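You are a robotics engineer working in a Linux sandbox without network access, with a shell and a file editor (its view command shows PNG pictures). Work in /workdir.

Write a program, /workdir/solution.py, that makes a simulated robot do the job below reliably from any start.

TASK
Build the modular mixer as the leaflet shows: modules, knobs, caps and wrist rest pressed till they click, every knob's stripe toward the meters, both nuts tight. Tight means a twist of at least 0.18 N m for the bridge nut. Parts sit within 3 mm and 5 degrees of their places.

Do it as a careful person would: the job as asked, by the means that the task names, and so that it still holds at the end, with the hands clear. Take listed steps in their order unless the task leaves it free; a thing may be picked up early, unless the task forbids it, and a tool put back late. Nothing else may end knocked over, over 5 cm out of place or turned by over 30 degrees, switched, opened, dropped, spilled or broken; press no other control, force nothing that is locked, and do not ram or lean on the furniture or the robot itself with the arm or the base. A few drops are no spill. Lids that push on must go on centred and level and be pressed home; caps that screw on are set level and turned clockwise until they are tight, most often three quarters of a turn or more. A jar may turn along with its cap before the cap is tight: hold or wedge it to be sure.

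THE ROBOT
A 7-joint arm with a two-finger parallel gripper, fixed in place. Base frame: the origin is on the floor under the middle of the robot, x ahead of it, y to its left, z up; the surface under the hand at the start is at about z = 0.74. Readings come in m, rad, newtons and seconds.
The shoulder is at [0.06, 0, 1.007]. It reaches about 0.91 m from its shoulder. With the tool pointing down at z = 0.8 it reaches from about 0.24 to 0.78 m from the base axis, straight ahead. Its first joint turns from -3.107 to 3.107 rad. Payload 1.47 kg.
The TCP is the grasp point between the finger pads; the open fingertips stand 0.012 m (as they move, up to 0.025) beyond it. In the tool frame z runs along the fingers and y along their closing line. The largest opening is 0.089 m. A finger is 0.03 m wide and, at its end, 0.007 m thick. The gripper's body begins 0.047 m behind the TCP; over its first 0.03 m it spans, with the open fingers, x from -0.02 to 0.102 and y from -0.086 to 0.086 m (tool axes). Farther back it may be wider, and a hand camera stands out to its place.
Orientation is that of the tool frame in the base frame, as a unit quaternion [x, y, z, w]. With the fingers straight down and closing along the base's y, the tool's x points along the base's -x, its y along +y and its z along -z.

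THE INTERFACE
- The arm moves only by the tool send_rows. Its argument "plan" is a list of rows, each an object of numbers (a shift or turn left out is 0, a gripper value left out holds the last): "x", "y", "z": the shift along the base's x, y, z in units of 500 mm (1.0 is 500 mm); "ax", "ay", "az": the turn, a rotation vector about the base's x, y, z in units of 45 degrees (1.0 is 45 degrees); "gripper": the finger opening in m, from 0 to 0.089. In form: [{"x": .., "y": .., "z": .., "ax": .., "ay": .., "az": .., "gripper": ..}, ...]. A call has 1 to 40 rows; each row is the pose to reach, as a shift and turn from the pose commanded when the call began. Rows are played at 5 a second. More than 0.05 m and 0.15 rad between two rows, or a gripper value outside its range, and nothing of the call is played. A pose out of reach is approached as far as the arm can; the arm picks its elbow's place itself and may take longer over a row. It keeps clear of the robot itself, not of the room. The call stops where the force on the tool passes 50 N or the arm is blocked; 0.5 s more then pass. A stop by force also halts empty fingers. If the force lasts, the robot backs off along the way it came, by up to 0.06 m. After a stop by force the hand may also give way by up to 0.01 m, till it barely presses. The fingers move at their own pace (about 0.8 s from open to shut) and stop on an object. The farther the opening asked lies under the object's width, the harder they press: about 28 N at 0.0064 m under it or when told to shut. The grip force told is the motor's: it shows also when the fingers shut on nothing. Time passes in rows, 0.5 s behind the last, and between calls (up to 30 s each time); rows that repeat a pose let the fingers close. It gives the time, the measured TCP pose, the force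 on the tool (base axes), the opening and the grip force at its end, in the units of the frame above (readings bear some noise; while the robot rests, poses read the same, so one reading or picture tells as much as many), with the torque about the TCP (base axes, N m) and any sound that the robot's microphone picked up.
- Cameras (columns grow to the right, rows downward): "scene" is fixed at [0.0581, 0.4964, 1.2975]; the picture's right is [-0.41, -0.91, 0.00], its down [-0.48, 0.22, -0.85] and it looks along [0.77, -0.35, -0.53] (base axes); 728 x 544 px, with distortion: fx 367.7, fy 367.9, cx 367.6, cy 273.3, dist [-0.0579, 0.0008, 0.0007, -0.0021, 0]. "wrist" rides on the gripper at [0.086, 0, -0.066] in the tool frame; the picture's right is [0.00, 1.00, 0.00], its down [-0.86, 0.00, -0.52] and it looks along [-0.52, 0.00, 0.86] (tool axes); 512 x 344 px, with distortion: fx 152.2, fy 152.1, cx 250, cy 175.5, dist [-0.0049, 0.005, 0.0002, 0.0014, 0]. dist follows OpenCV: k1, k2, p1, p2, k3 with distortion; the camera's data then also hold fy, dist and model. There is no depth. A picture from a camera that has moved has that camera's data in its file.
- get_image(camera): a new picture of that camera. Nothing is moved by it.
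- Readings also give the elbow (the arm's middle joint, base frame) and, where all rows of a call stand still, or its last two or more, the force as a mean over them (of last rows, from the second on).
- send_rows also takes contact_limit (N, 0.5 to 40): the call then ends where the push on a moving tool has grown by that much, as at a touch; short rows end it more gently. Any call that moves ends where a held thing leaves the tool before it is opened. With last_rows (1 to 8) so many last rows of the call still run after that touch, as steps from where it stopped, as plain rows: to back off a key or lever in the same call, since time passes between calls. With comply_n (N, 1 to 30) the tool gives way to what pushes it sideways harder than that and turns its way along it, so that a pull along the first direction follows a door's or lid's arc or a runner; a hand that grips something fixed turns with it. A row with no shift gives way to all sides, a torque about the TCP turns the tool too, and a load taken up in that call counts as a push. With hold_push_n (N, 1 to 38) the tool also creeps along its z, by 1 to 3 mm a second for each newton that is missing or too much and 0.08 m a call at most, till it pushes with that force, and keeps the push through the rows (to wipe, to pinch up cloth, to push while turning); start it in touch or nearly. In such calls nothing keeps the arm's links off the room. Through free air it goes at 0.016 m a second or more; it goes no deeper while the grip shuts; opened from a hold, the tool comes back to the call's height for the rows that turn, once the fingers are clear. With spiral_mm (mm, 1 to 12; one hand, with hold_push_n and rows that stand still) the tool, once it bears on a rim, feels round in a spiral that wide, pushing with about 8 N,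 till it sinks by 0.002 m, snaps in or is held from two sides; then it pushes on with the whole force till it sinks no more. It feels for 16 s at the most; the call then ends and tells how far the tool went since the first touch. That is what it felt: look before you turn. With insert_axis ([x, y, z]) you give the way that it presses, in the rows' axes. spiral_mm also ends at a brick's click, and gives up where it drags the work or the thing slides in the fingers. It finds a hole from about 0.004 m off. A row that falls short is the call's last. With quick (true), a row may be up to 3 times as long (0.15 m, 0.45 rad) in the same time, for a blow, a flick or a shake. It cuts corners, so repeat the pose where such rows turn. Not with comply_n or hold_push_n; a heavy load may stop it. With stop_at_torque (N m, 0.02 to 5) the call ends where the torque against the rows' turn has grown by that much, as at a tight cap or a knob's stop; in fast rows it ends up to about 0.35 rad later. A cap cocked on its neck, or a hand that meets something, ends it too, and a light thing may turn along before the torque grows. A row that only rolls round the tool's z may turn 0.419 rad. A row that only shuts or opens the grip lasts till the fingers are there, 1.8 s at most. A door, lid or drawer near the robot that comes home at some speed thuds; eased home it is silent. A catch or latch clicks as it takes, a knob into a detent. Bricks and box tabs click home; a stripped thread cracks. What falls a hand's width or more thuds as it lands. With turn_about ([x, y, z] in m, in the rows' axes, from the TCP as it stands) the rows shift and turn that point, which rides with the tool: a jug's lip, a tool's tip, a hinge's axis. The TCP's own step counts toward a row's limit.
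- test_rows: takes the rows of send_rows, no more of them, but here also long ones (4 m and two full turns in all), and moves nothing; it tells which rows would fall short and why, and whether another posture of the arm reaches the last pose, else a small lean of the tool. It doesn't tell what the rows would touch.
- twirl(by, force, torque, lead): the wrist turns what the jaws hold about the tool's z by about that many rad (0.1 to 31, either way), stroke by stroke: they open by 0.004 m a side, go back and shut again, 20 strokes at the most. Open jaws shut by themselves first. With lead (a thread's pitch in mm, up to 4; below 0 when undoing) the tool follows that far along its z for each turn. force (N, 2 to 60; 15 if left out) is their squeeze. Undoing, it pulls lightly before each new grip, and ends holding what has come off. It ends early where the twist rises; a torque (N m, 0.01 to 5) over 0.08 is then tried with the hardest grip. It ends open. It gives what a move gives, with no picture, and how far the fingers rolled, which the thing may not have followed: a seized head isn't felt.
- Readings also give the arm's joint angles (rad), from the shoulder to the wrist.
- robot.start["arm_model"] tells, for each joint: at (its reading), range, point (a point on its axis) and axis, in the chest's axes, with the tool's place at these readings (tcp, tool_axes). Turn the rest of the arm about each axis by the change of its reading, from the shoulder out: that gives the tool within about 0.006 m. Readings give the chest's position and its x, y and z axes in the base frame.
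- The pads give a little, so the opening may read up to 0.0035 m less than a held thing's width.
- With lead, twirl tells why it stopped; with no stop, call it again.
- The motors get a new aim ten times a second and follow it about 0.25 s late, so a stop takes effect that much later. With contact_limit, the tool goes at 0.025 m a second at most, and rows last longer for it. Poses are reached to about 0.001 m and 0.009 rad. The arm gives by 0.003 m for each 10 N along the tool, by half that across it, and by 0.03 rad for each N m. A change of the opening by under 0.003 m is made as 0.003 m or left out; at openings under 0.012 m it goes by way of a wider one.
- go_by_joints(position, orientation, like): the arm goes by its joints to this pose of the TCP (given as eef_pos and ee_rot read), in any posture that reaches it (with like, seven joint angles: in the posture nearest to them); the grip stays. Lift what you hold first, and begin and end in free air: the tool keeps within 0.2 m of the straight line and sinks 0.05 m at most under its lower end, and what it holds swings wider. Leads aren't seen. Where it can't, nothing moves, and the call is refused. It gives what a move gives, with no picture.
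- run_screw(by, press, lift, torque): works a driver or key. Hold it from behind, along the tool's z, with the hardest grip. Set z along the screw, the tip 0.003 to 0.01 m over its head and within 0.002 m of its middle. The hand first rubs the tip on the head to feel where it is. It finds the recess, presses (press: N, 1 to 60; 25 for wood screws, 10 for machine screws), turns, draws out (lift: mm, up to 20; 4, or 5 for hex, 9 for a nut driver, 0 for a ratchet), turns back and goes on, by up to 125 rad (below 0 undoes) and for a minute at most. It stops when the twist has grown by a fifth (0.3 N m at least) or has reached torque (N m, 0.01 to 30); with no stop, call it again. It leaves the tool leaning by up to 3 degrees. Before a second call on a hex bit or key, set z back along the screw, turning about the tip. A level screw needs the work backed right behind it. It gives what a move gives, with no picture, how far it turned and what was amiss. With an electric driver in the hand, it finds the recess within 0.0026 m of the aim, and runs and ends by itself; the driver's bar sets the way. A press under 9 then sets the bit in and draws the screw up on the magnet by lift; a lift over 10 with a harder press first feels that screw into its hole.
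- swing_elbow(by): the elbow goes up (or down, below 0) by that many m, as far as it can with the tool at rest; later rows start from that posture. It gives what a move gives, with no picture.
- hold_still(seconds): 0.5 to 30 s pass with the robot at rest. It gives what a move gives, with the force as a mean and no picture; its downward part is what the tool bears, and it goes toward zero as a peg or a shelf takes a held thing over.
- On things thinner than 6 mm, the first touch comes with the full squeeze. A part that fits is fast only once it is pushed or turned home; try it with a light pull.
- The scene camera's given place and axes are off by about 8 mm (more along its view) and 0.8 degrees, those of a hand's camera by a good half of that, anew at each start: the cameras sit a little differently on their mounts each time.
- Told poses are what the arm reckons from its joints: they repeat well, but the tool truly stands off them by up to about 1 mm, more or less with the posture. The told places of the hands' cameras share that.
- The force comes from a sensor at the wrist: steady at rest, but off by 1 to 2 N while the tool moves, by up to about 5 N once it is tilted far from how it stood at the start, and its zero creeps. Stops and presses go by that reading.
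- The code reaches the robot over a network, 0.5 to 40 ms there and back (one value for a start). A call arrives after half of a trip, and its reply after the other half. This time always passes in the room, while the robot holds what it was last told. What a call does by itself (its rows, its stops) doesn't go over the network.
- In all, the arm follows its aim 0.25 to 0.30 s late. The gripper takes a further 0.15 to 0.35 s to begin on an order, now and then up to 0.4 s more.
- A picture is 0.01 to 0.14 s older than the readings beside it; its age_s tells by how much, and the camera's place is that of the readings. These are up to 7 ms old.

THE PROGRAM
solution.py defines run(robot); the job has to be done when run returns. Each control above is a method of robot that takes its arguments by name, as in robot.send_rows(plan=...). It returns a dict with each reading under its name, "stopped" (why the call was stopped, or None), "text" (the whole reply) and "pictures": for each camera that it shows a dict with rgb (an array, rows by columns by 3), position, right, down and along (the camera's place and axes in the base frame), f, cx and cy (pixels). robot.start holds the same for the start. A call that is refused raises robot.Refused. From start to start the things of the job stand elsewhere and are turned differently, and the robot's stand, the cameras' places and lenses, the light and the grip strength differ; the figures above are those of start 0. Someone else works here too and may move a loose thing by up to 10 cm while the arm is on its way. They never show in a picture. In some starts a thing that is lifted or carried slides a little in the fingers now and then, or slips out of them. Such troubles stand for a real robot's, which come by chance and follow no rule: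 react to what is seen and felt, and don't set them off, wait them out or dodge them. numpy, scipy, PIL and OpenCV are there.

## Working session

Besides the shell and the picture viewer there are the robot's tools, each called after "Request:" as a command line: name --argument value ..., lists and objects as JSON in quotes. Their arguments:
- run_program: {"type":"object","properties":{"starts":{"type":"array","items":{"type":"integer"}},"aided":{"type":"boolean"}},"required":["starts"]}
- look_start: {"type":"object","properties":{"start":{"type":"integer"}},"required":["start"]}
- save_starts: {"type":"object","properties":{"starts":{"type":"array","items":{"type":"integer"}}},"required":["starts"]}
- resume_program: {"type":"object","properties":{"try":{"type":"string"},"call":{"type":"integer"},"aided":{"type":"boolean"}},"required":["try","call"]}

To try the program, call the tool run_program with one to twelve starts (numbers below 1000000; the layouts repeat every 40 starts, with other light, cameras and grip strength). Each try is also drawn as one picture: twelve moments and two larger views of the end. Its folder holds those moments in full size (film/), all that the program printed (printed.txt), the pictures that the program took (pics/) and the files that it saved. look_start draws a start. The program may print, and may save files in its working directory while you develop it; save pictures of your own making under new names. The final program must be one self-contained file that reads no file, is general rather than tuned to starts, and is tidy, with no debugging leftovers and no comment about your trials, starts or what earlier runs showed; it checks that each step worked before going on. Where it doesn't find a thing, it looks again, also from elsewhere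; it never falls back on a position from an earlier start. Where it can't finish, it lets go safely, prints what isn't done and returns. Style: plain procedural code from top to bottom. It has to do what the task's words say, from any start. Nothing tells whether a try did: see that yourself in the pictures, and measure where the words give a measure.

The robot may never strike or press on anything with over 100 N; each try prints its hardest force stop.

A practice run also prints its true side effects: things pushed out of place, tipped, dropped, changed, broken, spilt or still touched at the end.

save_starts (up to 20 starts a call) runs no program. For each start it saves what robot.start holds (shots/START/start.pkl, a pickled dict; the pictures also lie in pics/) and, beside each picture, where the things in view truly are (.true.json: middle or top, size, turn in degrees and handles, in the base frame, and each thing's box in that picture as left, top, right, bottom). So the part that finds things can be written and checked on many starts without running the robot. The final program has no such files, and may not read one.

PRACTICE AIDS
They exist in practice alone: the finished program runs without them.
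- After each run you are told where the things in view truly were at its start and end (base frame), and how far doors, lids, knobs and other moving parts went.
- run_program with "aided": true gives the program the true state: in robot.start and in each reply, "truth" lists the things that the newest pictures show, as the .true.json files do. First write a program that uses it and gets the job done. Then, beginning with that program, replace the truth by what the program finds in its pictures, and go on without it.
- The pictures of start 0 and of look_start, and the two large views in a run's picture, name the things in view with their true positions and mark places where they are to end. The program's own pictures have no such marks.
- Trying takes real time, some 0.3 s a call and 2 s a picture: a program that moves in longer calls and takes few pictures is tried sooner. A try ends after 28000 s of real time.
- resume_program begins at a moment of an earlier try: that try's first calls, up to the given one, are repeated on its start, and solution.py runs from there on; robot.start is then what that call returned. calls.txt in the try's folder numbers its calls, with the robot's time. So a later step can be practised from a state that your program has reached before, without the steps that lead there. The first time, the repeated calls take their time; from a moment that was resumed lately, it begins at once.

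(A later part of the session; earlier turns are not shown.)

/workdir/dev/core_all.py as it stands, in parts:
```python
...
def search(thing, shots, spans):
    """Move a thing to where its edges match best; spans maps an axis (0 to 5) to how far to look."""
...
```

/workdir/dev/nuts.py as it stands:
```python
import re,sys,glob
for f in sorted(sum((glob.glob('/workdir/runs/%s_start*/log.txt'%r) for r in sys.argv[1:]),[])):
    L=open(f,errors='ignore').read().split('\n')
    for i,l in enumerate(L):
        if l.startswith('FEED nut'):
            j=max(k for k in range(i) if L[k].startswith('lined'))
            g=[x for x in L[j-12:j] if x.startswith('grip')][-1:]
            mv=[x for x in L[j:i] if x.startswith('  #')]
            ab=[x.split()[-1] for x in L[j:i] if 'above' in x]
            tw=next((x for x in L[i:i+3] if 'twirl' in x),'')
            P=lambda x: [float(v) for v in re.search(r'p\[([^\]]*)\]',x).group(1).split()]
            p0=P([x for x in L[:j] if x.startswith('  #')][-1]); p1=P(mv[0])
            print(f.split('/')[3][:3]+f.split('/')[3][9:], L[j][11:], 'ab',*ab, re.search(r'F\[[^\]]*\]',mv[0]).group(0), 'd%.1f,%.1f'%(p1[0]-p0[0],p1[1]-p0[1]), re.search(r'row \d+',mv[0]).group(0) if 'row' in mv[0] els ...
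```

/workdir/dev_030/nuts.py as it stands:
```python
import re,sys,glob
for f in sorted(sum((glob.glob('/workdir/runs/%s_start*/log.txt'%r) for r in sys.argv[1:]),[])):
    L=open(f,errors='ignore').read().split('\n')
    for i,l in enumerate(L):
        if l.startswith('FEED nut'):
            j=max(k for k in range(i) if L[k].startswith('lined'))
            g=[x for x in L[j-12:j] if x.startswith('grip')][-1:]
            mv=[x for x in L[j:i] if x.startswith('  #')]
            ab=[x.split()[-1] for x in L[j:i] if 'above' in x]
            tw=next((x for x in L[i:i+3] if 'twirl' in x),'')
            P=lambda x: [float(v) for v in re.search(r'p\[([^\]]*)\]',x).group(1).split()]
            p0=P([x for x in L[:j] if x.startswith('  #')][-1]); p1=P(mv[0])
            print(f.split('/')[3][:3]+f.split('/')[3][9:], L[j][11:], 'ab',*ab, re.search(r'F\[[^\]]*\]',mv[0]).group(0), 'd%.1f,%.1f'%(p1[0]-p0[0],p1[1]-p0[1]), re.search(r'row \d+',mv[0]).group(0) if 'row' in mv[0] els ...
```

Request:
run_program --starts '[259,260,261,262,263,264,265,266,267,268,269,270]' --aided false

```text
start 259: the program ran to its end; ended at 1604 s after 569 calls; force stops 0; side effects: none; picture: runs/032_start259/film.png
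truly, at the start (base frame, m): mixer frame middle [0.628, -0.006, 0.783], turned 6.0 degrees; meter bridge middle [0.597, -0.264, 0.755], turned -93.0 degrees; microphone module middle [0.622, 0.341, 0.761], turned -89.0 degrees; guitar module middle [0.616, 0.199, 0.761], turned 90.0 degrees; line module middle [0.58, 0.526, 0.761], turned -60.0 degrees; master module middle [0.604, 0.263, 0.768], turned -89.0 degrees; push-on knob middle [0.674, -0.271, 0.749], turned -3.0 degrees; push-on knob middle [0.57, -0.411, 0.749], turned 164.0 degrees; push-on knob middle [0.504, -0.349, 0.749], turned 116.0 degrees; push-on knob middle [0.456, -0.107, 0.749], turned 30.0 degrees; push-on knob middle [0.417, -0.203, 0.749], turned -137.0 degrees; push-on knob middle [0.802, -0.157, 0.749], turned -34.0 degrees; push-on knob middle [0.816, -0.216, 0.749], turned 86.0 degrees; push-on knob middle [0.553, -0.509, 0.749], turned 137.0 degrees; fader cap middle [0.672, -0.38, 0.748], turned 74.0 degrees; fader cap middle [0.459, -0.26, 0.748], turned -23.0 degrees
truly, at the end (base frame, m): mixer frame middle [0.629, -0.006, 0.783], turned 6.0 degrees; meter bridge middle [0.619, 0.097, 0.8], turned 6.0 degrees; microphone module middle [0.563, -0.015, 0.776], turned 6.0 degrees; guitar module middle [0.607, -0.01, 0.776], turned 6.0 degrees; line module middle [0.651, -0.006, 0.776], turned 6.0 degrees; master module middle [0.694, -0.001, 0.776], turned 6.0 degrees; push-on knob middle [0.644, 0.056, 0.795], turned 6.0 degrees; push-on knob middle [0.557, 0.047, 0.795], turned 6.0 degrees; push-on knob middle [0.601, 0.051, 0.795], turned 5.0 degrees; push-on knob middle [0.688, 0.06, 0.795], turned 5.0 degrees; push-on knob middle [0.691, 0.027, 0.795], turned 6.0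 degrees; push-on knob middle [0.604, 0.018, 0.795], turned 6.0 degrees; push-on knob middle [0.56, 0.013, 0.795], turned 5.0 degrees; push-on knob middle [0.648, 0.022, 0.795], turned 6.0 degrees; fader cap middle [0.657, -0.063, 0.793], turned -175.0 degrees; fader cap middle [0.7, -0.059, 0.793], turned 7.0 degrees
The mixer is built.
calls 569 lost mod140 cap409 miss

start 260: the program ran to its end; ended at 1385 s after 479 calls; force stops 0; side effects: none; picture: runs/032_start260/film.png
truly, at the start (base frame, m): mixer frame middle [0.537, 0.008, 0.783], turned 92.0 degrees; meter bridge middle [0.637, -0.278, 0.755], turned 7.0 degrees; microphone module middle [0.488, 0.343, 0.768], turned -94.0 degrees; guitar module middle [0.499, 0.195, 0.768], turned -87.0 degrees; line module middle [0.612, 0.503, 0.761], turned -24.0 degrees; master module middle [0.495, 0.262, 0.768], turned -88.0 degrees; push-on knob middle [0.309, 0.004, 0.749], turned -128.0 degrees; push-on knob middle [0.566, -0.489, 0.749], turned 115.0 degrees; push-on knob middle [0.314, -0.438, 0.749], turned -5.0 degrees; push-on knob middle [0.482, -0.443, 0.749], turned 42.0 degrees; push-on knob middle [0.487, -0.234, 0.749], turned 49.0 degrees; push-on knob middle [0.491, -0.492, 0.749], turned 10.0 degrees; push-on knob middle [0.549, -0.154, 0.749], turned -89.0 degrees; push-on knob middle [0.468, -0.28, 0.749], turned -46.0 degrees; fader cap middle [0.382, -0.278, 0.748], turned -163.0 degrees; fader cap middle [0.31, -0.289, 0.748], turned 174.0 degrees
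truly, at the end (base frame, m): mixer frame middle [0.537, 0.008, 0.783], turned 92.0 degrees; meter bridge middle [0.435, 0.004, 0.8], turned 92.0 degrees; microphone module middle [0.542, -0.058, 0.776], turned 92.0 degrees; guitar module middle [0.54, -0.014, 0.776], turned 92.0 degrees; line module middle [0.538, 0.03, 0.776], turned 92.0 degrees; master module middle [0.537, 0.074, 0.776], turned 92.0 degrees; push-on knob middle [0.48, -0.06, 0.795], turned 92.0 degrees; push-on knob middle [0.478, -0.016, 0.795], turned 93.0 degrees; push-on knob middle [0.475, 0.072, 0.795], turned 93.0 degrees; push-on knob middle [0.476, 0.028, 0.795], turned 91.0 degrees; push-on knob middle [0.51, 0.029, 0.795], turned 90.0 degrees; push-on knob middle [0.512, -0.015, 0.795], turned 92.0 degrees; push-on knob middle [0.509, 0.073, 0.795], turned 93.0 degrees; push-on knob middle [0.514, -0.059, 0.795], turned 93.0 degrees; fader cap middle [0.595, 0.076, 0.793], turned -88.0 degrees; fader cap middle [0.596, 0.032, 0.793], turned -88.0 degrees
The mixer is built.
calls 479 lost mod78 miss

start 261: the program ran to its end; ended at 1287 s after 474 calls; force stops 0; side effects: none; picture: runs/032_start261/film.png
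truly, at the start (base frame, m): mixer frame middle [0.474, 0.009, 0.783], turned -96.0 degrees; meter bridge middle [0.616, -0.323, 0.755], turned 74.0 degrees; microphone module middle [0.491, 0.338, 0.768], turned -88.0 degrees; guitar module middle [0.484, 0.185, 0.768], turned -86.0 degrees; line module middle [0.542, 0.496, 0.761], turned -127.0 degrees; master module middle [0.485, 0.262, 0.768], turned -93.0 degrees; push-on knob middle [0.381, -0.276, 0.749], turned 105.0 degrees; push-on knob middle [0.295, -0.462, 0.749], turned 78.0 degrees; push-on knob middle [0.423, -0.3, 0.749], turned -104.0 degrees; push-on knob middle [0.32, -0.381, 0.749], turned 161.0 degrees; push-on knob middle [0.291, -0.326, 0.749], turned 102.0 degrees; push-on knob middle [0.698, -0.068, 0.749], turned 137.0 degrees; push-on knob middle [0.437, -0.169, 0.749], turned 111.0 degrees; push-on knob middle [0.526, -0.273, 0.749], turned 86.0 degrees; fader cap middle [0.382, -0.21, 0.748], turned 153.0 degrees; fader cap middle [0.653, -0.461, 0.748], turned 99.0 degrees
truly, at the end (base frame, m): mixer frame middle [0.475, 0.009, 0.783], turned -96.0 degrees; meter bridge middle [0.577, -0.003, 0.8], turned -96.0 degrees; microphone module middle [0.479, 0.075, 0.776], turned -97.0 degrees; guitar module middle [0.475, 0.031, 0.776], turned -97.0 degrees; line module middle [0.47, -0.013, 0.776], turned -96.0 degrees; master module middle [0.465, -0.057, 0.776], turned -97.0 degrees; push-on knob middle [0.541, 0.068, 0.795], turned -96.0 degrees; push-on knob middle [0.531, -0.02, 0.795], turned -97.0 degrees; push-on knob middle [0.526, -0.064, 0.795], turned -96.0 degrees; push-on knob middle [0.536, 0.024, 0.795], turned -96.0 degrees; push-on knob middle [0.497, -0.016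, 0.795], turned -97.0 degrees; push-on knob middle [0.492, -0.06, 0.795], turned -97.0 degrees; push-on knob middle [0.507, 0.071, 0.795], turned -97.0 degrees; push-on knob middle [0.502, 0.028, 0.795], turned -96.0 degrees; fader cap middle [0.417, 0.038, 0.793], turned -95.0 degrees; fader cap middle [0.412, -0.006, 0.793], turned 84.0 degrees
The mixer is built.
calls 474 lost miss

start 262: the program ran to its end; ended at 1409 s after 518 calls; force stops 0; side effects: none; picture: runs/032_start262/film.png
truly, at the start (base frame, m): mixer frame middle [0.574, 0.107, 0.783], turned -99.0 degrees; meter bridge middle [0.707, -0.324, 0.755], turned -92.0 degrees; microphone module middle [0.642, 0.461, 0.761], turned -102.0 degrees; guitar module middle [0.56, 0.291, 0.768], turned -85.0 degrees; line module middle [0.489, 0.616, 0.761], turned -132.0 degrees; master module middle [0.58, 0.37, 0.768], turned -86.0 degrees; push-on knob middle [0.407, -0.326, 0.749], turned 53.0 degrees; push-on knob middle [0.348, -0.282, 0.749], turned 58.0 degrees; push-on knob middle [0.573, -0.166, 0.749], turned 22.0 degrees; push-on knob middle [0.424, -0.419, 0.749], turned 112.0 degrees; push-on knob middle [0.623, -0.113, 0.749], turned -153.0 degrees; push-on knob middle [0.683, -0.105, 0.749], turned -26.0 degrees; push-on knob middle [0.402, -0.199, 0.749], turned 149.0 degrees; push-on knob middle [0.469, -0.229, 0.749], turned 160.0 degrees; fader cap middle [0.411, -0.122, 0.748], turned -135.0 degrees; fader cap middle [0.469, -0.125, 0.748], turned 17.0 degrees
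truly, at the end (base frame, m): mixer frame middle [0.575, 0.107, 0.783], turned -99.0 degrees; meter bridge middle [0.677, 0.091, 0.8], turned -99.0 degrees; microphone module middle [0.583, 0.173, 0.776], turned -99.0 degrees; guitar module middle [0.576, 0.13, 0.776], turned -99.0 degrees; line module middle [0.569, 0.086, 0.776], turned -100.0 degrees; master module middle [0.561, 0.043, 0.776], turned -99.0 degrees; push-on knob middle [0.637, 0.119, 0.795], turned -100.0 degrees; push-on knob middle [0.644, 0.163, 0.795], turned -100.0 degrees; push-on knob middle [0.623, 0.033, 0.795], turned -99.0 degrees; push-on knob middle [0.63, 0.076, 0.795], turned -99.0 degrees; push-on knob middle [0.611, 0.168, 0.795], turned -100.0 degrees; push-on knob middle [0.589, 0.038, 0.795], turned -100.0 degrees; push-on knob middle [0.603, 0.125, 0.795], turned -99.0 degrees; push-on knob middle [0.596, 0.082, 0.795], turned -100.0 degrees; fader cap middle [0.519, 0.139, 0.793], turned -99.0 degrees; fader cap middle [0.511, 0.096, 0.793], turned 82.0 degrees
The mixer is built.
calls 518 lost miss

start 263: the program ran to its end; ended at 1410 s after 529 calls; force stops 0; side effects: none; picture: runs/032_start263/film.png
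truly, at the start (base frame, m): mixer frame middle [0.427, -0.05, 0.783], turned -90.0 degrees; meter bridge middle [0.531, -0.366, 0.755], turned -89.0 degrees; microphone module middle [0.433, 0.281, 0.768], turned -95.0 degrees; guitar module middle [0.376, 0.13, 0.761], turned 96.0 degrees; line module middle [0.537, 0.447, 0.761], turned 135.0 degrees; master module middle [0.474, 0.211, 0.768], turned -88.0 degrees; push-on knob middle [0.479, -0.439, 0.749], turned 122.0 degrees; push-on knob middle [0.272, -0.188, 0.749], turned -68.0 degrees; push-on knob middle [0.609, -0.212, 0.749], turned 45.0 degrees; push-on knob middle [0.369, -0.465, 0.749], turned -116.0 degrees; push-on knob middle [0.453, -0.335, 0.749], turned 76.0 degrees; push-on knob middle [0.314, -0.22, 0.749], turned 84.0 degrees; push-on knob middle [0.525, -0.226, 0.749], turned -126.0 degrees; push-on knob middle [0.608, -0.123, 0.749], turned -136.0 degrees; fader cap middle [0.391, -0.236, 0.748], turned 178.0 degrees; fader cap middle [0.263, -0.44, 0.748], turned 68.0 degrees
truly, at the end (base frame, m): mixer frame middle [0.428, -0.05, 0.783], turned -90.0 degrees; meter bridge middle [0.531, -0.05, 0.8], turned -90.0 degrees; microphone module middle [0.425, 0.016, 0.776], turned -90.0 degrees; guitar module middle [0.425, -0.028, 0.776], turned -90.0 degrees; line module middle [0.425, -0.072, 0.776], turned -90.0 degrees; master module middle [0.425, -0.116, 0.776], turned -90.0 degrees; push-on knob middle [0.487, -0.028, 0.795], turned -89.0 degrees; push-on knob middle [0.487, -0.116, 0.795], turned -89.0 degrees; push-on knob middle [0.487, -0.072, 0.795], turned -91.0 degrees; push-on knob middle [0.487, 0.016, 0.795], turned -90.0 degrees; push-on knob middle [0.453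, -0.072, 0.795], turned -90.0 degrees; push-on knob middle [0.453, 0.016, 0.795], turned -90.0 degrees; push-on knob middle [0.453, -0.028, 0.795], turned -89.0 degrees; push-on knob middle [0.453, -0.116, 0.795], turned -90.0 degrees; fader cap middle [0.367, 0.016, 0.793], turned -89.0 degrees; fader cap middle [0.367, -0.072, 0.793], turned 90.0 degrees
The mixer is built.
calls 529 lost miss

start 264: the program ran to its end; ended at 1492 s after 584 calls; force stops 0; side effects: none; picture: runs/032_start264/film.png
truly, at the start (base frame, m): mixer frame middle [0.467, 0.009, 0.783], turned -95.0 degrees; meter bridge middle [0.561, -0.399, 0.755], turned 74.0 degrees; microphone module middle [0.449, 0.527, 0.761], turned 68.0 degrees; guitar module middle [0.403, 0.189, 0.768], turned -92.0 degrees; line module middle [0.478, 0.346, 0.761], turned 100.0 degrees; master module middle [0.468, 0.257, 0.768], turned -91.0 degrees; push-on knob middle [0.354, -0.191, 0.749], turned 8.0 degrees; push-on knob middle [0.281, -0.059, 0.749], turned -85.0 degrees; push-on knob middle [0.344, -0.493, 0.749], turned -163.0 degrees; push-on knob middle [0.521, -0.244, 0.749], turned 180.0 degrees; push-on knob middle [0.663, -0.261, 0.749], turned 99.0 degrees; push-on knob middle [0.274, -0.273, 0.749], turned 13.0 degrees; push-on knob middle [0.269, -0.314, 0.749], turned 3.0 degrees; push-on knob middle [0.61, -0.15, 0.749], turned 60.0 degrees; fader cap middle [0.257, -0.127, 0.748], turned -122.0 degrees; fader cap middle [0.453, -0.207, 0.748], turned -131.0 degrees
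truly, at the end (base frame, m): mixer frame middle [0.467, 0.009, 0.783], turned -95.0 degrees; meter bridge middle [0.57, 0.0, 0.8], turned -95.0 degrees; microphone module middle [0.47, 0.075, 0.776], turned -95.0 degrees; guitar module middle [0.467, 0.031, 0.776], turned -95.0 degrees; line module middle [0.463, -0.013, 0.776], turned -95.0 degrees; master module middle [0.459, -0.056, 0.776], turned -95.0 degrees; push-on knob middle [0.525, -0.018, 0.795], turned -94.0 degrees; push-on knob middle [0.521, -0.061, 0.795], turned -95.0 degrees; push-on knob middle [0.528, 0.026, 0.795], turned -95.0 degrees; push-on knob middle [0.532, 0.07, 0.795], turned -95.0 degrees; push-on knob middle [0.495, 0.029, 0.795], turned -94.0 degrees; push-on knob middle [0.491, -0.015, 0.795], turned -94.0 degrees; push-on knob middle [0.487, -0.059, 0.795], turned -94.0 degrees; push-on knob middle [0.498, 0.073, 0.795], turned -95.0 degrees; fader cap middle [0.401, -0.052, 0.793], turned -95.0 degrees; fader cap middle [0.413, 0.08, 0.793], turned -94.0 degrees
The mixer is built.
calls 584 lost kno192 miss

start 265: the program ran to its end; ended at 1333 s after 486 calls; force stops 0; side effects: none; picture: runs/032_start265/film.png
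truly, at the start (base frame, m): mixer frame middle [0.505, -0.004, 0.783], turned 180.0 degrees; meter bridge middle [0.698, -0.388, 0.755], turned 86.0 degrees; microphone module middle [0.66, 0.332, 0.768], turned -82.0 degrees; guitar module middle [0.578, 0.178, 0.761], turned 77.0 degrees; line module middle [0.661, 0.429, 0.768], turned -74.0 degrees; master module middle [0.605, 0.26, 0.768], turned -90.0 degrees; push-on knob middle [0.399, -0.197, 0.749], turned -18.0 degrees; push-on knob middle [0.489, -0.269, 0.749], turned 87.0 degrees; push-on knob middle [0.425, -0.373, 0.749], turned 32.0 degrees; push-on knob middle [0.713, 0.002, 0.749], turned -129.0 degrees; push-on knob middle [0.513, -0.506, 0.749], turned 35.0 degrees; push-on knob middle [0.635, -0.17, 0.749], turned 174.0 degrees; push-on knob middle [0.535, -0.418, 0.749], turned -169.0 degrees; push-on knob middle [0.669, -0.21, 0.749], turned 86.0 degrees; fader cap middle [0.442, -0.241, 0.748], turned 161.0 degrees; fader cap middle [0.594, -0.315, 0.748], turned -155.0 degrees
truly, at the end (base frame, m): mixer frame middle [0.505, -0.004, 0.783], turned 180.0 degrees; meter bridge middle [0.506, -0.107, 0.8], turned 180.0 degrees; microphone module middle [0.571, -0.002, 0.776], turned 180.0 degrees; guitar module middle [0.527, -0.002, 0.776], turned 180.0 degrees; line module middle [0.483, -0.002, 0.776], turned 180.0 degrees; master module middle [0.439, -0.001, 0.776], turned 180.0 degrees; push-on knob middle [0.571, -0.064, 0.795], turned -180.0 degrees; push-on knob middle [0.483, -0.064, 0.795], turned 179.0 degrees; push-on knob middle [0.527, -0.064, 0.796], turned 179.0 degrees; push-on knob middle [0.439, -0.063, 0.795], turned 180.0 degrees; push-on knob middle [0.571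, -0.03, 0.795], turned 179.0 degrees; push-on knob middle [0.439, -0.029, 0.795], turned 180.0 degrees; push-on knob middle [0.527, -0.03, 0.796], turned 180.0 degrees; push-on knob middle [0.483, -0.03, 0.795], turned 179.0 degrees; fader cap middle [0.572, 0.056, 0.793], turned 180.0 degrees; fader cap middle [0.528, 0.056, 0.793], turned 180.0 degrees
The mixer is built.
calls 486 lost miss

start 266: the program ran to its end; ended at 1372 s after 489 calls; force stops 0; side effects: none; picture: runs/032_start266/film.png
truly, at the start (base frame, m): mixer frame middle [0.501, 0.049, 0.783], turned 91.0 degrees; meter bridge middle [0.584, -0.193, 0.755], turned -91.0 degrees; microphone module middle [0.594, 0.4, 0.768], turned -90.0 degrees; guitar module middle [0.546, 0.231, 0.768], turned -92.0 degrees; line module middle [0.465, 0.564, 0.761], turned 21.0 degrees; master module middle [0.495, 0.302, 0.768], turned -92.0 degrees; push-on knob middle [0.511, -0.213, 0.749], turned -12.0 degrees; push-on knob middle [0.307, -0.063, 0.749], turned 69.0 degrees; push-on knob middle [0.314, 0.004, 0.749], turned -121.0 degrees; push-on knob middle [0.614, -0.337, 0.749], turned -104.0 degrees; push-on knob middle [0.438, -0.199, 0.749], turned -179.0 degrees; push-on knob middle [0.646, -0.105, 0.749], turned -104.0 degrees; push-on knob middle [0.512, -0.102, 0.749], turned -14.0 degrees; push-on knob middle [0.429, -0.112, 0.749], turned 110.0 degrees; fader cap middle [0.447, -0.297, 0.748], turned 175.0 degrees; fader cap middle [0.482, -0.349, 0.748], turned -64.0 degrees
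truly, at the end (base frame, m): mixer frame middle [0.501, 0.049, 0.783], turned 91.0 degrees; meter bridge middle [0.399, 0.049, 0.8], turned 90.0 degrees; microphone module middle [0.504, -0.017, 0.776], turned 91.0 degrees; guitar module middle [0.504, 0.027, 0.776], turned 91.0 degrees; line module middle [0.504, 0.071, 0.776], turned 90.0 degrees; master module middle [0.503, 0.115, 0.776], turned 90.0 degrees; push-on knob middle [0.441, 0.115, 0.795], turned 91.0 degrees; push-on knob middle [0.442, -0.018, 0.795], turned 90.0 degrees; push-on knob middle [0.442, 0.026, 0.795], turned 90.0 degrees; push-on knob middle [0.442, 0.07, 0.795], turned 91.0 degrees; push-on knob middle [0.476, 0.027, 0.795], turned 91.0 degrees; push-on knob middle [0.476, 0.071, 0.795], turned 91.0 degrees; push-on knob middle [0.475, 0.115, 0.795], turned 91.0 degrees; push-on knob middle [0.476, -0.017, 0.795], turned 90.0 degrees; fader cap middle [0.562, 0.028, 0.793], turned -89.0 degrees; fader cap middle [0.562, -0.017, 0.793], turned -89.0 degrees
The mixer is built.
calls 489 lost res397 miss

start 267: the program ran to its end; ended at 1521 s after 562 calls; force stops 0; side effects: none; picture: runs/032_start267/film.png
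truly, at the start (base frame, m): mixer frame middle [0.578, 0.0, 0.783], turned -90.0 degrees; meter bridge middle [0.649, -0.3, 0.755], turned -79.0 degrees; microphone module middle [0.563, 0.333, 0.768], turned -92.0 degrees; guitar module middle [0.552, 0.197, 0.761], turned -90.0 degrees; line module middle [0.711, 0.485, 0.761], turned 6.0 degrees; master module middle [0.603, 0.267, 0.768], turned -91.0 degrees; push-on knob middle [0.402, -0.302, 0.749], turned -172.0 degrees; push-on knob middle [0.719, -0.303, 0.749], turned 24.0 degrees; push-on knob middle [0.46, -0.42, 0.749], turned 67.0 degrees; push-on knob middle [0.549, -0.212, 0.749], turned 62.0 degrees; push-on knob middle [0.732, -0.457, 0.749], turned -72.0 degrees; push-on knob middle [0.407, -0.472, 0.749], turned -77.0 degrees; push-on knob middle [0.652, -0.446, 0.749], turned -48.0 degrees; push-on knob middle [0.494, -0.262, 0.749], turned -127.0 degrees; fader cap middle [0.482, -0.174, 0.748], turned 82.0 degrees; fader cap middle [0.491, -0.305, 0.748], turned -166.0 degrees
truly, at the end (base frame, m): mixer frame middle [0.578, 0.0, 0.783], turned -90.0 degrees; meter bridge middle [0.681, -0.001, 0.8], turned -90.0 degrees; microphone module middle [0.575, 0.066, 0.776], turned -90.0 degrees; guitar module middle [0.575, 0.022, 0.776], turned -90.0 degrees; line module middle [0.575, -0.022, 0.776], turned -90.0 degrees; master module middle [0.575, -0.066, 0.776], turned -90.0 degrees; push-on knob middle [0.637, 0.066, 0.795], turned -89.0 degrees; push-on knob middle [0.637, -0.022, 0.795], turned -90.0 degrees; push-on knob middle [0.637, 0.022, 0.795], turned -89.0 degrees; push-on knob middle [0.637, -0.066, 0.795], turned -90.0 degrees; push-on knob middle [0.603, 0.066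, 0.795], turned -90.0 degrees; push-on knob middle [0.603, -0.066, 0.795], turned -90.0 degrees; push-on knob middle [0.603, 0.022, 0.795], turned -90.0 degrees; push-on knob middle [0.603, -0.022, 0.795], turned -89.0 degrees; fader cap middle [0.517, -0.022, 0.793], turned 90.0 degrees; fader cap middle [0.517, 0.065, 0.793], turned -89.0 degrees
The mixer is built.
calls 562 lost mod51 mod122 cap382 miss

start 268: the program ran to its end; ended at 1397 s after 524 calls; force stops 0; side effects: none; picture: runs/032_start268/film.png
truly, at the start (base frame, m): mixer frame middle [0.585, 0.011, 0.783], turned -87.0 degrees; meter bridge middle [0.638, -0.292, 0.755], turned -48.0 degrees; microphone module middle [0.605, 0.33, 0.768], turned -86.0 degrees; guitar module middle [0.605, 0.185, 0.768], turned -90.0 degrees; line module middle [0.56, 0.516, 0.761], turned -40.0 degrees; master module middle [0.631, 0.254, 0.768], turned -90.0 degrees; push-on knob middle [0.669, -0.416, 0.749], turned -48.0 degrees; push-on knob middle [0.421, -0.154, 0.749], turned 63.0 degrees; push-on knob middle [0.393, -0.051, 0.749], turned -69.0 degrees; push-on knob middle [0.517, -0.328, 0.749], turned -39.0 degrees; push-on knob middle [0.402, 0.052, 0.749], turned -172.0 degrees; push-on knob middle [0.448, -0.32, 0.749], turned -41.0 degrees; push-on knob middle [0.625, -0.466, 0.749], turned 167.0 degrees; push-on knob middle [0.501, -0.167, 0.749], turned 43.0 degrees; fader cap middle [0.488, -0.522, 0.748], turned 131.0 degrees; fader cap middle [0.747, -0.043, 0.748], turned 26.0 degrees
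truly, at the end (base frame, m): mixer frame middle [0.585, 0.011, 0.783], turned -87.0 degrees; meter bridge middle [0.688, 0.017, 0.8], turned -87.0 degrees; microphone module middle [0.578, 0.077, 0.776], turned -87.0 degrees; guitar module middle [0.581, 0.033, 0.776], turned -87.0 degrees; line module middle [0.583, -0.011, 0.776], turned -87.0 degrees; master module middle [0.586, -0.055, 0.776], turned -87.0 degrees; push-on knob middle [0.64, 0.08, 0.795], turned -88.0 degrees; push-on knob middle [0.645, -0.008, 0.795], turned -88.0 degrees; push-on knob middle [0.648, -0.051, 0.795], turned -88.0 degrees; push-on knob middle [0.643, 0.036, 0.795], turned -88.0 degrees; push-on knob middle [0.606, 0.078, 0.795], turned -87.0 degrees; push-on knob middle [0.611, -0.01, 0.795], turned -88.0 degrees; push-on knob middle [0.609, 0.034, 0.795], turned -87.0 degrees; push-on knob middle [0.614, -0.053, 0.795], turned -88.0 degrees; fader cap middle [0.52, 0.074, 0.793], turned -87.0 degrees; fader cap middle [0.523, 0.03, 0.793], turned 93.0 degrees
The mixer is built.
calls 524 lost bri412 miss

start 269: the program ran to its end; ended at 1441 s after 544 calls; force stops 0; side effects: none; picture: runs/032_start269/film.png
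truly, at the start (base frame, m): mixer frame middle [0.521, -0.055, 0.783], turned -76.0 degrees; meter bridge middle [0.75, -0.385, 0.755], turned 37.0 degrees; microphone module middle [0.47, 0.281, 0.761], turned -86.0 degrees; guitar module middle [0.45, 0.133, 0.768], turned -90.0 degrees; line module middle [0.576, 0.376, 0.768], turned -92.0 degrees; master module middle [0.56, 0.197, 0.768], turned -91.0 degrees; push-on knob middle [0.341, -0.357, 0.749], turned 180.0 degrees; push-on knob middle [0.492, -0.282, 0.749], turned -110.0 degrees; push-on knob middle [0.403, -0.299, 0.749], turned -172.0 degrees; push-on knob middle [0.705, -0.005, 0.749], turned 86.0 degrees; push-on knob middle [0.538, -0.44, 0.749], turned 86.0 degrees; push-on knob middle [0.617, -0.288, 0.749], turned -90.0 degrees; push-on knob middle [0.527, -0.228, 0.749], turned 115.0 degrees; push-on knob middle [0.488, -0.594, 0.749], turned 110.0 degrees; fader cap middle [0.579, -0.353, 0.748], turned -131.0 degrees; fader cap middle [0.503, -0.37, 0.748], turned -143.0 degrees
truly, at the end (base frame, m): mixer frame middle [0.521, -0.055, 0.783], turned -76.0 degrees; meter bridge middle [0.622, -0.032, 0.8], turned -76.0 degrees; microphone module middle [0.503, 0.008, 0.776], turned -77.0 degrees; guitar module middle [0.513, -0.034, 0.776], turned -77.0 degrees; line module middle [0.524, -0.077, 0.776], turned -77.0 degrees; master module middle [0.534, -0.12, 0.776], turned -76.0 degrees; push-on knob middle [0.594, -0.105, 0.795], turned -76.0 degrees; push-on knob middle [0.563, 0.023, 0.795], turned -77.0 degrees; push-on knob middle [0.584, -0.063, 0.795], turned -77.0 degrees; push-on knob middle [0.574, -0.02, 0.795], turned -75.0 degrees; push-on knob middle [0.54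, -0.028, 0.795], turned -78.0 degrees; push-on knob middle [0.561, -0.113, 0.795], turned -76.0 degrees; push-on knob middle [0.53, 0.015, 0.795], turned -77.0 degrees; push-on knob middle [0.551, -0.071, 0.795], turned -76.0 degrees; fader cap middle [0.446, -0.005, 0.793], turned -77.0 degrees; fader cap middle [0.457, -0.048, 0.793], turned -77.0 degrees
The mixer is built.
calls 544 lost mod80 miss

start 270: the program ran to its end; ended at 1455 s after 542 calls; force stops 0; side effects: none; picture: runs/032_start270/film.png
truly, at the start (base frame, m): mixer frame middle [0.424, 0.156, 0.783], turned -89.0 degrees; meter bridge middle [0.52, -0.13, 0.755], turned -88.0 degrees; microphone module middle [0.474, 0.496, 0.761], turned 90.0 degrees; guitar module middle [0.443, 0.337, 0.768], turned -92.0 degrees; line module middle [0.354, 0.668, 0.761], turned 178.0 degrees; master module middle [0.46, 0.407, 0.768], turned -93.0 degrees; push-on knob middle [0.248, 0.291, 0.749], turned 54.0 degrees; push-on knob middle [0.625, -0.175, 0.749], turned 79.0 degrees; push-on knob middle [0.424, -0.177, 0.749], turned -15.0 degrees; push-on knob middle [0.593, 0.055, 0.749], turned -137.0 degrees; push-on knob middle [0.293, -0.001, 0.749], turned 144.0 degrees; push-on knob middle [0.264, 0.147, 0.749], turned -4.0 degrees; push-on knob middle [0.326, -0.262, 0.749], turned 6.0 degrees; push-on knob middle [0.601, -0.261, 0.749], turned -168.0 degrees; fader cap middle [0.381, -0.128, 0.748], turned -11.0 degrees; fader cap middle [0.462, -0.059, 0.748], turned 20.0 degrees
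truly, at the end (base frame, m): mixer frame middle [0.424, 0.156, 0.783], turned -89.0 degrees; meter bridge middle [0.527, 0.159, 0.8], turned -89.0 degrees; microphone module middle [0.42, 0.222, 0.776], turned -89.0 degrees; guitar module middle [0.421, 0.178, 0.776], turned -89.0 degrees; line module middle [0.422, 0.134, 0.776], turned -89.0 degrees; master module middle [0.423, 0.09, 0.776], turned -89.0 degrees; push-on knob middle [0.485, 0.092, 0.795], turned -88.0 degrees; push-on knob middle [0.482, 0.224, 0.795], turned -88.0 degrees; push-on knob middle [0.484, 0.135, 0.795], turned -87.0 degrees; push-on knob middle [0.483, 0.18, 0.795], turned -88.0 degrees; push-on knob middle [0.448, 0.223, 0.795], turned -89.0 degrees; push-on knob middle [0.451, 0.091, 0.795], turned -87.0 degrees; push-on knob middle [0.45, 0.135, 0.795], turned -88.0 degrees; push-on knob middle [0.449, 0.179, 0.795], turned -89.0 degrees; fader cap middle [0.363, 0.177, 0.793], turned 91.0 degrees; fader cap middle [0.362, 0.221, 0.793], turned 91.0 degrees
The mixer is built.
calls 542 lost mod97 miss
```

```bash
cd /workdir && python3 dev/nuts.py 032 | cut -c1-200 | head -30; python3 - <<'E'
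import re,glob,numpy as np
rows=[]
for f in glob.glob('runs/03[02]_start*/log.txt'):
    for l in open(f):
        m=re.search(r'F\[(\S+) (\S+) (\S+)\]',l)
        if m:
            F=np.linalg.norm([float(x) for x in m.groups()]); rows.append((F,f.split('/')[1],l.strip()[:150]))
rows.sort(reverse=True)
for r in rows[:14]: print('%.1f'%r[0],r[1],r[2])
E
```

```text
032259 (0.3 -0.4 14.4|0.0 -0.0 -0.2) ab 7.3 7.3 7.3 F[-0.5 0.2 -0.2] d-0.1,-0.3 row 6 g 1.4 0.2 -0.7 
032259 (-0.3 0.8 13.9|0.3 0.4 0.2) ab 11.7 7.3 7.3 7.3 F[-0.3 0.6 0.5] d0.3,0.3 row 5 g 1.6 0.1 -0.8 
032260 (-0.3 -0.1 13.8|-0.0 0.1 -0.1) ab 9.1 7.0 7.0 7.0 F[-0.4 -0.1 -0.3] d0.3,0.0 row 5 g 0.3 0.6 -0.3 
032260 (0.3 -0.5 14.4|0.3 -0.1 0.1) ab 10.1 6.2 6.2 6.2 F[-0.3 -0.3 0.0] d-0.4,-0.2 row 4 g -0.8 0.4 -0.1 
032261 (-0.5 -0.7 14.0|-0.4 0.1 0.3) ab 7.2 7.2 7.2 F[0.6 -0.2 0.1] d0.8,0.5 row 6 g 1.1 0.3 -0.8 
032261 (0.4 0.4 14.0|-0.2 -0.2 -0.2) ab 6.2 6.2 6.2 F[-0.5 -0.5 -0.1] d0.2,-0.7 row 6 g 0.3 0.4 -0.0 
032262 (-0.8 0.5 14.4|0.2 0.0 0.1) ab 7.4 7.4 7.4 F[-0.3 -0.5 0.7] d1.2,0.3 row 6 g 1.3 -0.1 -0.8 
032262 (-0.2 0.1 14.1|0.1 0.4 -0.1) ab 6.7 6.7 6.7 F[-0.2 -0.7 0.0] d0.0,-0.3 row 6 g 0.2 -0.1 -0.4 
032263 (-0.4 -0.3 13.8|0.3 -0.1 -0.1) ab 6.8 6.8 6.8 F[-0.5 0.5 1.6] d0.5,0.8 row 6 g 0.6 0.1 -0.3 
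032263 (-0.2 -0.1 13.4|0.1 -0.3 0.2) ab 7.1 7.1 7.1 F[-0.9 0.5 1.2] d0.8,-0.7 row 6 g 0.5 0.1 -0.8 
032264 (-0.6 0.5 13.1|-0.3 -0.1 0.5) ab 7.4 7.4 7.4 F[2.5 -2.1 0.0] d0.8,-0.7 row 5 g 0.8 0.4 -0.7 
032264 (0.1 -0.6 13.8|-0.2 0.1 -0.2) ab 6.2 6.2 6.2 F[-0.1 -0.7 0.6] d-0.4,0.1 row 6 g 0.2 0.5 -0.0 
032265 (-0.2 -0.2 13.7|0.0 0.0 0.1) ab 7.1 7.1 7.1 F[0.2 -0.4 -0.6] d0.4,-0.1 row 6 g 1.0 0.2 -0.5 
032265 (-0.2 0.1 13.4|0.1 0.1 0.0) ab 7.3 7.2 7.2 F[0.5 -0.5 -0.2] d0.0,0.1 row 5 g 0.6 0.3 -0.6 
032266 (-0.0 0.3 14.2|-0.0 -0.0 -0.0) ab 9.3 6.3 6.3 6.3 F[-0.6 0.4 -1.0] d-0.3,-0.2 row 4 g -0.3 0.0 -0.1 
032266 (-0.5 -0.1 11.7|-0.1 -0.4 -0.5) ab 7.0 7.0 7.0 F[-0.1 0.1 0.0] d-0.1,-0.2 row 5 g 0.5 0.2 -0.6 
032267 (-0.6 0.0 14.2|-0.2 -0.2 0.1) ab 6.4 6.4 6.4 F[1.0 0.2 0.5] d-0.1,-0.2 row 6 g 0.2 0.2 -0.1 
032267 (-0.2 -0.3 13.7|0.2 -0.0 0.2) ab 7.4 7.4 7.4 F[1.8 0.9 -0.8] d0.3,0.8 row 5 g 1.0 0.1 -0.8 
032268 (0.2 0.6 13.5|-0.0 -0.0 -0.0) ab 7.7 7.6 7.6 F[-0.7 -0.4 -0.7] d0.1,0.2 row 6 g 1.4 0.1 -0.9 
032268 (-0.0 1.0 13.5|0.3 -0.2 0.1) ab 11.4 11.4 7.3 7.3 7.3 F[-0.7 -0.3 0.0] d0.5,-0.2 row 4 g 0.5 0.2 -0.6 
032269 (-0.2 0.5 14.5|0.0 0.1 0.5) ab 6.3 6.3 6.3 F[0.0 0.3 -0.5] d-0.7,0.1 row 6 g -0.1 0.6 -0.2 
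032269 (0.1 0.0 14.3|0.2 0.0 -0.0) ab 6.8 6.8 6.8 F[-0.1 0.2 -0.4] d0.5,-0.6 row 6 g 0.3 0.7 -0.4 
032270 (-0.7 -0.8 13.7|0.1 0.1 0.0) ab 11.6 7.5 7.5 7.5 F[-0.5 0.7 0.8] d0.7,0.2 row 4 g 1.8 0.2 -0.7 
032270 (0.2 0.3 12.8|0.0 0.2 0.1) ab 7.3 7.3 7.3 F[-0.4 0.4 0.5] d0.7,0.2 row 5 g 1.2 0.2 -0.7 
34.1 032_start263 #137 6{'hold_push_n': 25} t304 p[422.1 -71.6 812.2] F[-18.8 7.0 27.6] Tz-0.07 w7.9 g28 j7 1.51 j3 1.9 J-2.1,0.1,1.9,2.6,-0.2,0.6 joints allow a turn a
31.5 030_start245 #475 6{'hold_push_n': 26} t1002 p[370.5 0.0 827.5] F[-13.8 -0.6 28.3] Tz0.00 w0.0 g22 j7 -1.60 j3 0.1 J-0.1,-0.3,0.1,2.8,0.0,0.6 joints allow a turn a
31.3 030_start236 #432 6{'hold_push_n': 26} t924 p[500.6 15.1 828.0] F[-13.8 -0.7 28.1] Tz-0.04 w0.0 g22 j7 1.66 j3 -0.0 J0.1,0.1,-0.0,2.3,0.0,0.7 joints allow a turn a
30.4 032_start266 #437 6{'hold_push_n': 26} t956 p[610.4 49.9 827.8] F[-15.0 -2.2 26.3] Tz0.09 w0.0 g22 j7 -1.45 j3 0.1 J0.0,0.4,0.1,1.9,-0.1,0.8 joints allow a turn ab
30.0 030_start242 #522 6{'hold_push_n': 26} t1134 p[528.1 34.6 828.0] F[-12.6 -0.6 27.2] Tz0.05 w0.0 g22 j7 -1.53 j3 0.3 J-0.2,0.2,0.3,2.2,-0.1,0.7 joints allow a turn 
29.7 032_start262 #464 6{'hold_push_n': 26} t996 p[468.3 124.8 827.4] F[-11.8 -4.1 26.9] Tz-0.01 w0.0 g22 j7 -1.09 j3 0.2 J0.1,0.1,0.2,2.4,-0.0,0.7 joints allow a turn 
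29.6 032_start260 #426 6{'hold_push_n': 26} t941 p[644.8 10.9 827.7] F[-14.3 0.0 25.9] Tz0.18 w0.0 g22 j7 -1.81 j3 -0.5 J0.5,0.6,-0.5,1.7,0.4,0.9 joints allow a turn ab
29.4 032_start263 #104 6{'hold_push_n': 25} t234 p[422.4 -27.5 812.2] F[-15.0 1.2 25.3] Tz0.01 w7.9 g28 j7 1.46 j3 0.5 J-0.6,-0.1,0.5,2.6,0.1,0.6 joints allow a turn ab
29.4 032_start269 #67 6{'hold_push_n': 25} t164 p[531.8 -119.5 811.8] F[-16.2 4.4 24.1] Tz-0.01 w8.1 g28 j7 1.03 j3 -0.1 J-0.1,0.3,-0.1,2.2,0.1,0.7 joints allow a turn 
29.3 032_start268 #467 6{'hold_push_n': 26} t980 p[477.1 4.6 828.2] F[-13.1 0.6 26.2] Tz-0.06 w0.0 g21 j7 -1.64 j3 -0.3 J0.3,0.1,-0.3,2.4,0.0,0.7 joints allow a turn ab
29.2 030_start247 #85 6{'hold_push_n': 25} t199 p[555.3 22.5 811.9] F[-15.6 -1.0 24.7] Tz0.00 w7.9 g28 j7 -1.33 j3 -0.0 J0.1,0.3,-0.0,2.1,0.0,0.7 joints allow a turn ab
29.0 032_start261 #70 6{'hold_push_n': 25} t162 p[462.1 -55.9 812.0] F[-12.3 1.5 26.2] Tz0.03 w8.1 g27 j7 -1.69 j3 -0.8 J0.7,0.1,-0.8,2.5,0.1,0.6 joints allow a turn ab
28.9 030_start241 #422 6{'hold_push_n': 26} t883 p[370.2 49.8 827.7] F[-11.3 -2.3 26.5] Tz0.03 w0.0 g22 j7 -1.37 j3 -0.1 J0.3,-0.3,-0.1,2.8,-0.1,0.6 joints allow a turn
28.9 030_start244 #79 6{'hold_push_n': 25} t223 p[534.2 179.8 812.2] F[-14.2 -6.5 24.3] Tz0.01 w8.1 g28 j7 -1.02 j3 0.5 J-0.1,0.4,0.5,2.1,-0.3,0.8 joints allow a turn a
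```

```bash
cd /workdir && python3 - <<'E'
import difflib
def rd(r):
    out=[];t0=0
    for l in open(f'runs/{r}_start259/calls.txt'):
        p=l.split(); t=float(p[1]); out.append((int(p[0]),p[3],t-t0,t)); t0=t
    return out
a,b=rd('031'),rd('032')
sm=difflib.SequenceMatcher(None,[x[1] for x in a],[x[1] for x in b],autojunk=False)
for op in sm.get_opcodes():
    if op[0]!='equal': print(op, a[op[1]-1][3], b[op[3]-1][3])
    else:
        for i,j in zip(range(op[1],op[2]),range(op[3],op[4])):
            if abs(a[i][2]-b[j][2])>1.2: print('   ',a[i][0],b[j][0],a[i][1],'%.1f %.1f'%(a[i][2],b[j][2]))
E
```

```text
    52 52 send_rows 4.3 1.4
('delete', 52, 67, 52, 52) 148.3 145.8
    70 55 send_rows 6.8 5.4
('delete', 74, 152, 59, 59) 204.6 159.3
    154 61 send_rows 0.9 2.2
    156 63 send_rows 2.2 9.8
    157 64 send_rows 3.3 1.0
    161 68 send_rows 4.3 6.8
    165 72 send_rows 5.5 6.8
    183 90 send_rows 8.0 5.3
    185 92 send_rows 5.9 4.2
('insert', 191, 191, 98, 104) 476.0 251.3
('insert', 196, 196, 109, 178) 480.2 273.6
    218 200 send_rows 5.0 2.4
    220 202 send_rows 2.0 8.9
('delete', 220, 222, 202, 202) 528.9 491.3
    230 210 send_rows 2.0 5.8
('insert', 230, 230, 210, 211) 551.2 509.8
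    232 213 send_rows 6.0 1.0
('delete', 232, 233, 213, 213) 559.0 512.1
    238 218 send_rows 2.6 5.6
    304 284 send_rows 5.0 1.8
    305 285 send_rows 3.2 1.6
    306 286 send_rows 1.8 5.1
    307 287 send_rows 1.4 3.1
    308 288 send_rows 5.7 1.4
('insert', 308, 308, 288, 290) 738.4 690.3
    322 304 send_rows 1.0 2.6
    326 308 send_rows 2.4 6.6
('replace', 326, 327, 308, 309) 770.5 735.7
    328 310 send_rows 6.6 9.8
    330 312 send_rows 9.6 1.2
('replace', 330, 331, 312, 313) 788.1 746.7
    333 315 send_rows 5.4 1.0
    376 358 go_by_joints 1.8 3.9
    393 375 send_rows 2.2 4.9
    395 377 send_rows 5.2 1.4
('insert', 395, 395, 377, 378) 947.7 906.0
    406 389 send_rows 1.0 2.5
    410 393 send_rows 1.8 6.2
('insert', 410, 410, 393, 402) 969.9 940.9
('insert', 412, 412, 404, 413) 973.3 966.8
    419 420 send_rows 5.3 2.8
    421 422 send_rows 6.9 5.2
    431 432 send_rows 1.0 2.8
    435 436 send_rows 1.9 6.0
('replace', 435, 436, 436, 437) 1023.8 1033.5
    437 438 send_rows 6.1 4.0
    439 440 send_rows 3.7 1.8
('replace', 439, 440, 440, 441) 1035.0 1039.4
    479 480 send_rows 5.6 1.0
    481 482 send_rows 1.4 5.7
    484 485 send_rows 2.9 1.0
    486 487 send_rows 1.0 2.8
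    487 488 send_rows 6.0 1.8
('insert', 487, 487, 488, 490) 1129.9 1130.1
('delete', 500, 501, 503, 503) 1159.6 1166.7
('insert', 556, 556, 558, 559) 1422.2 1426.9
```

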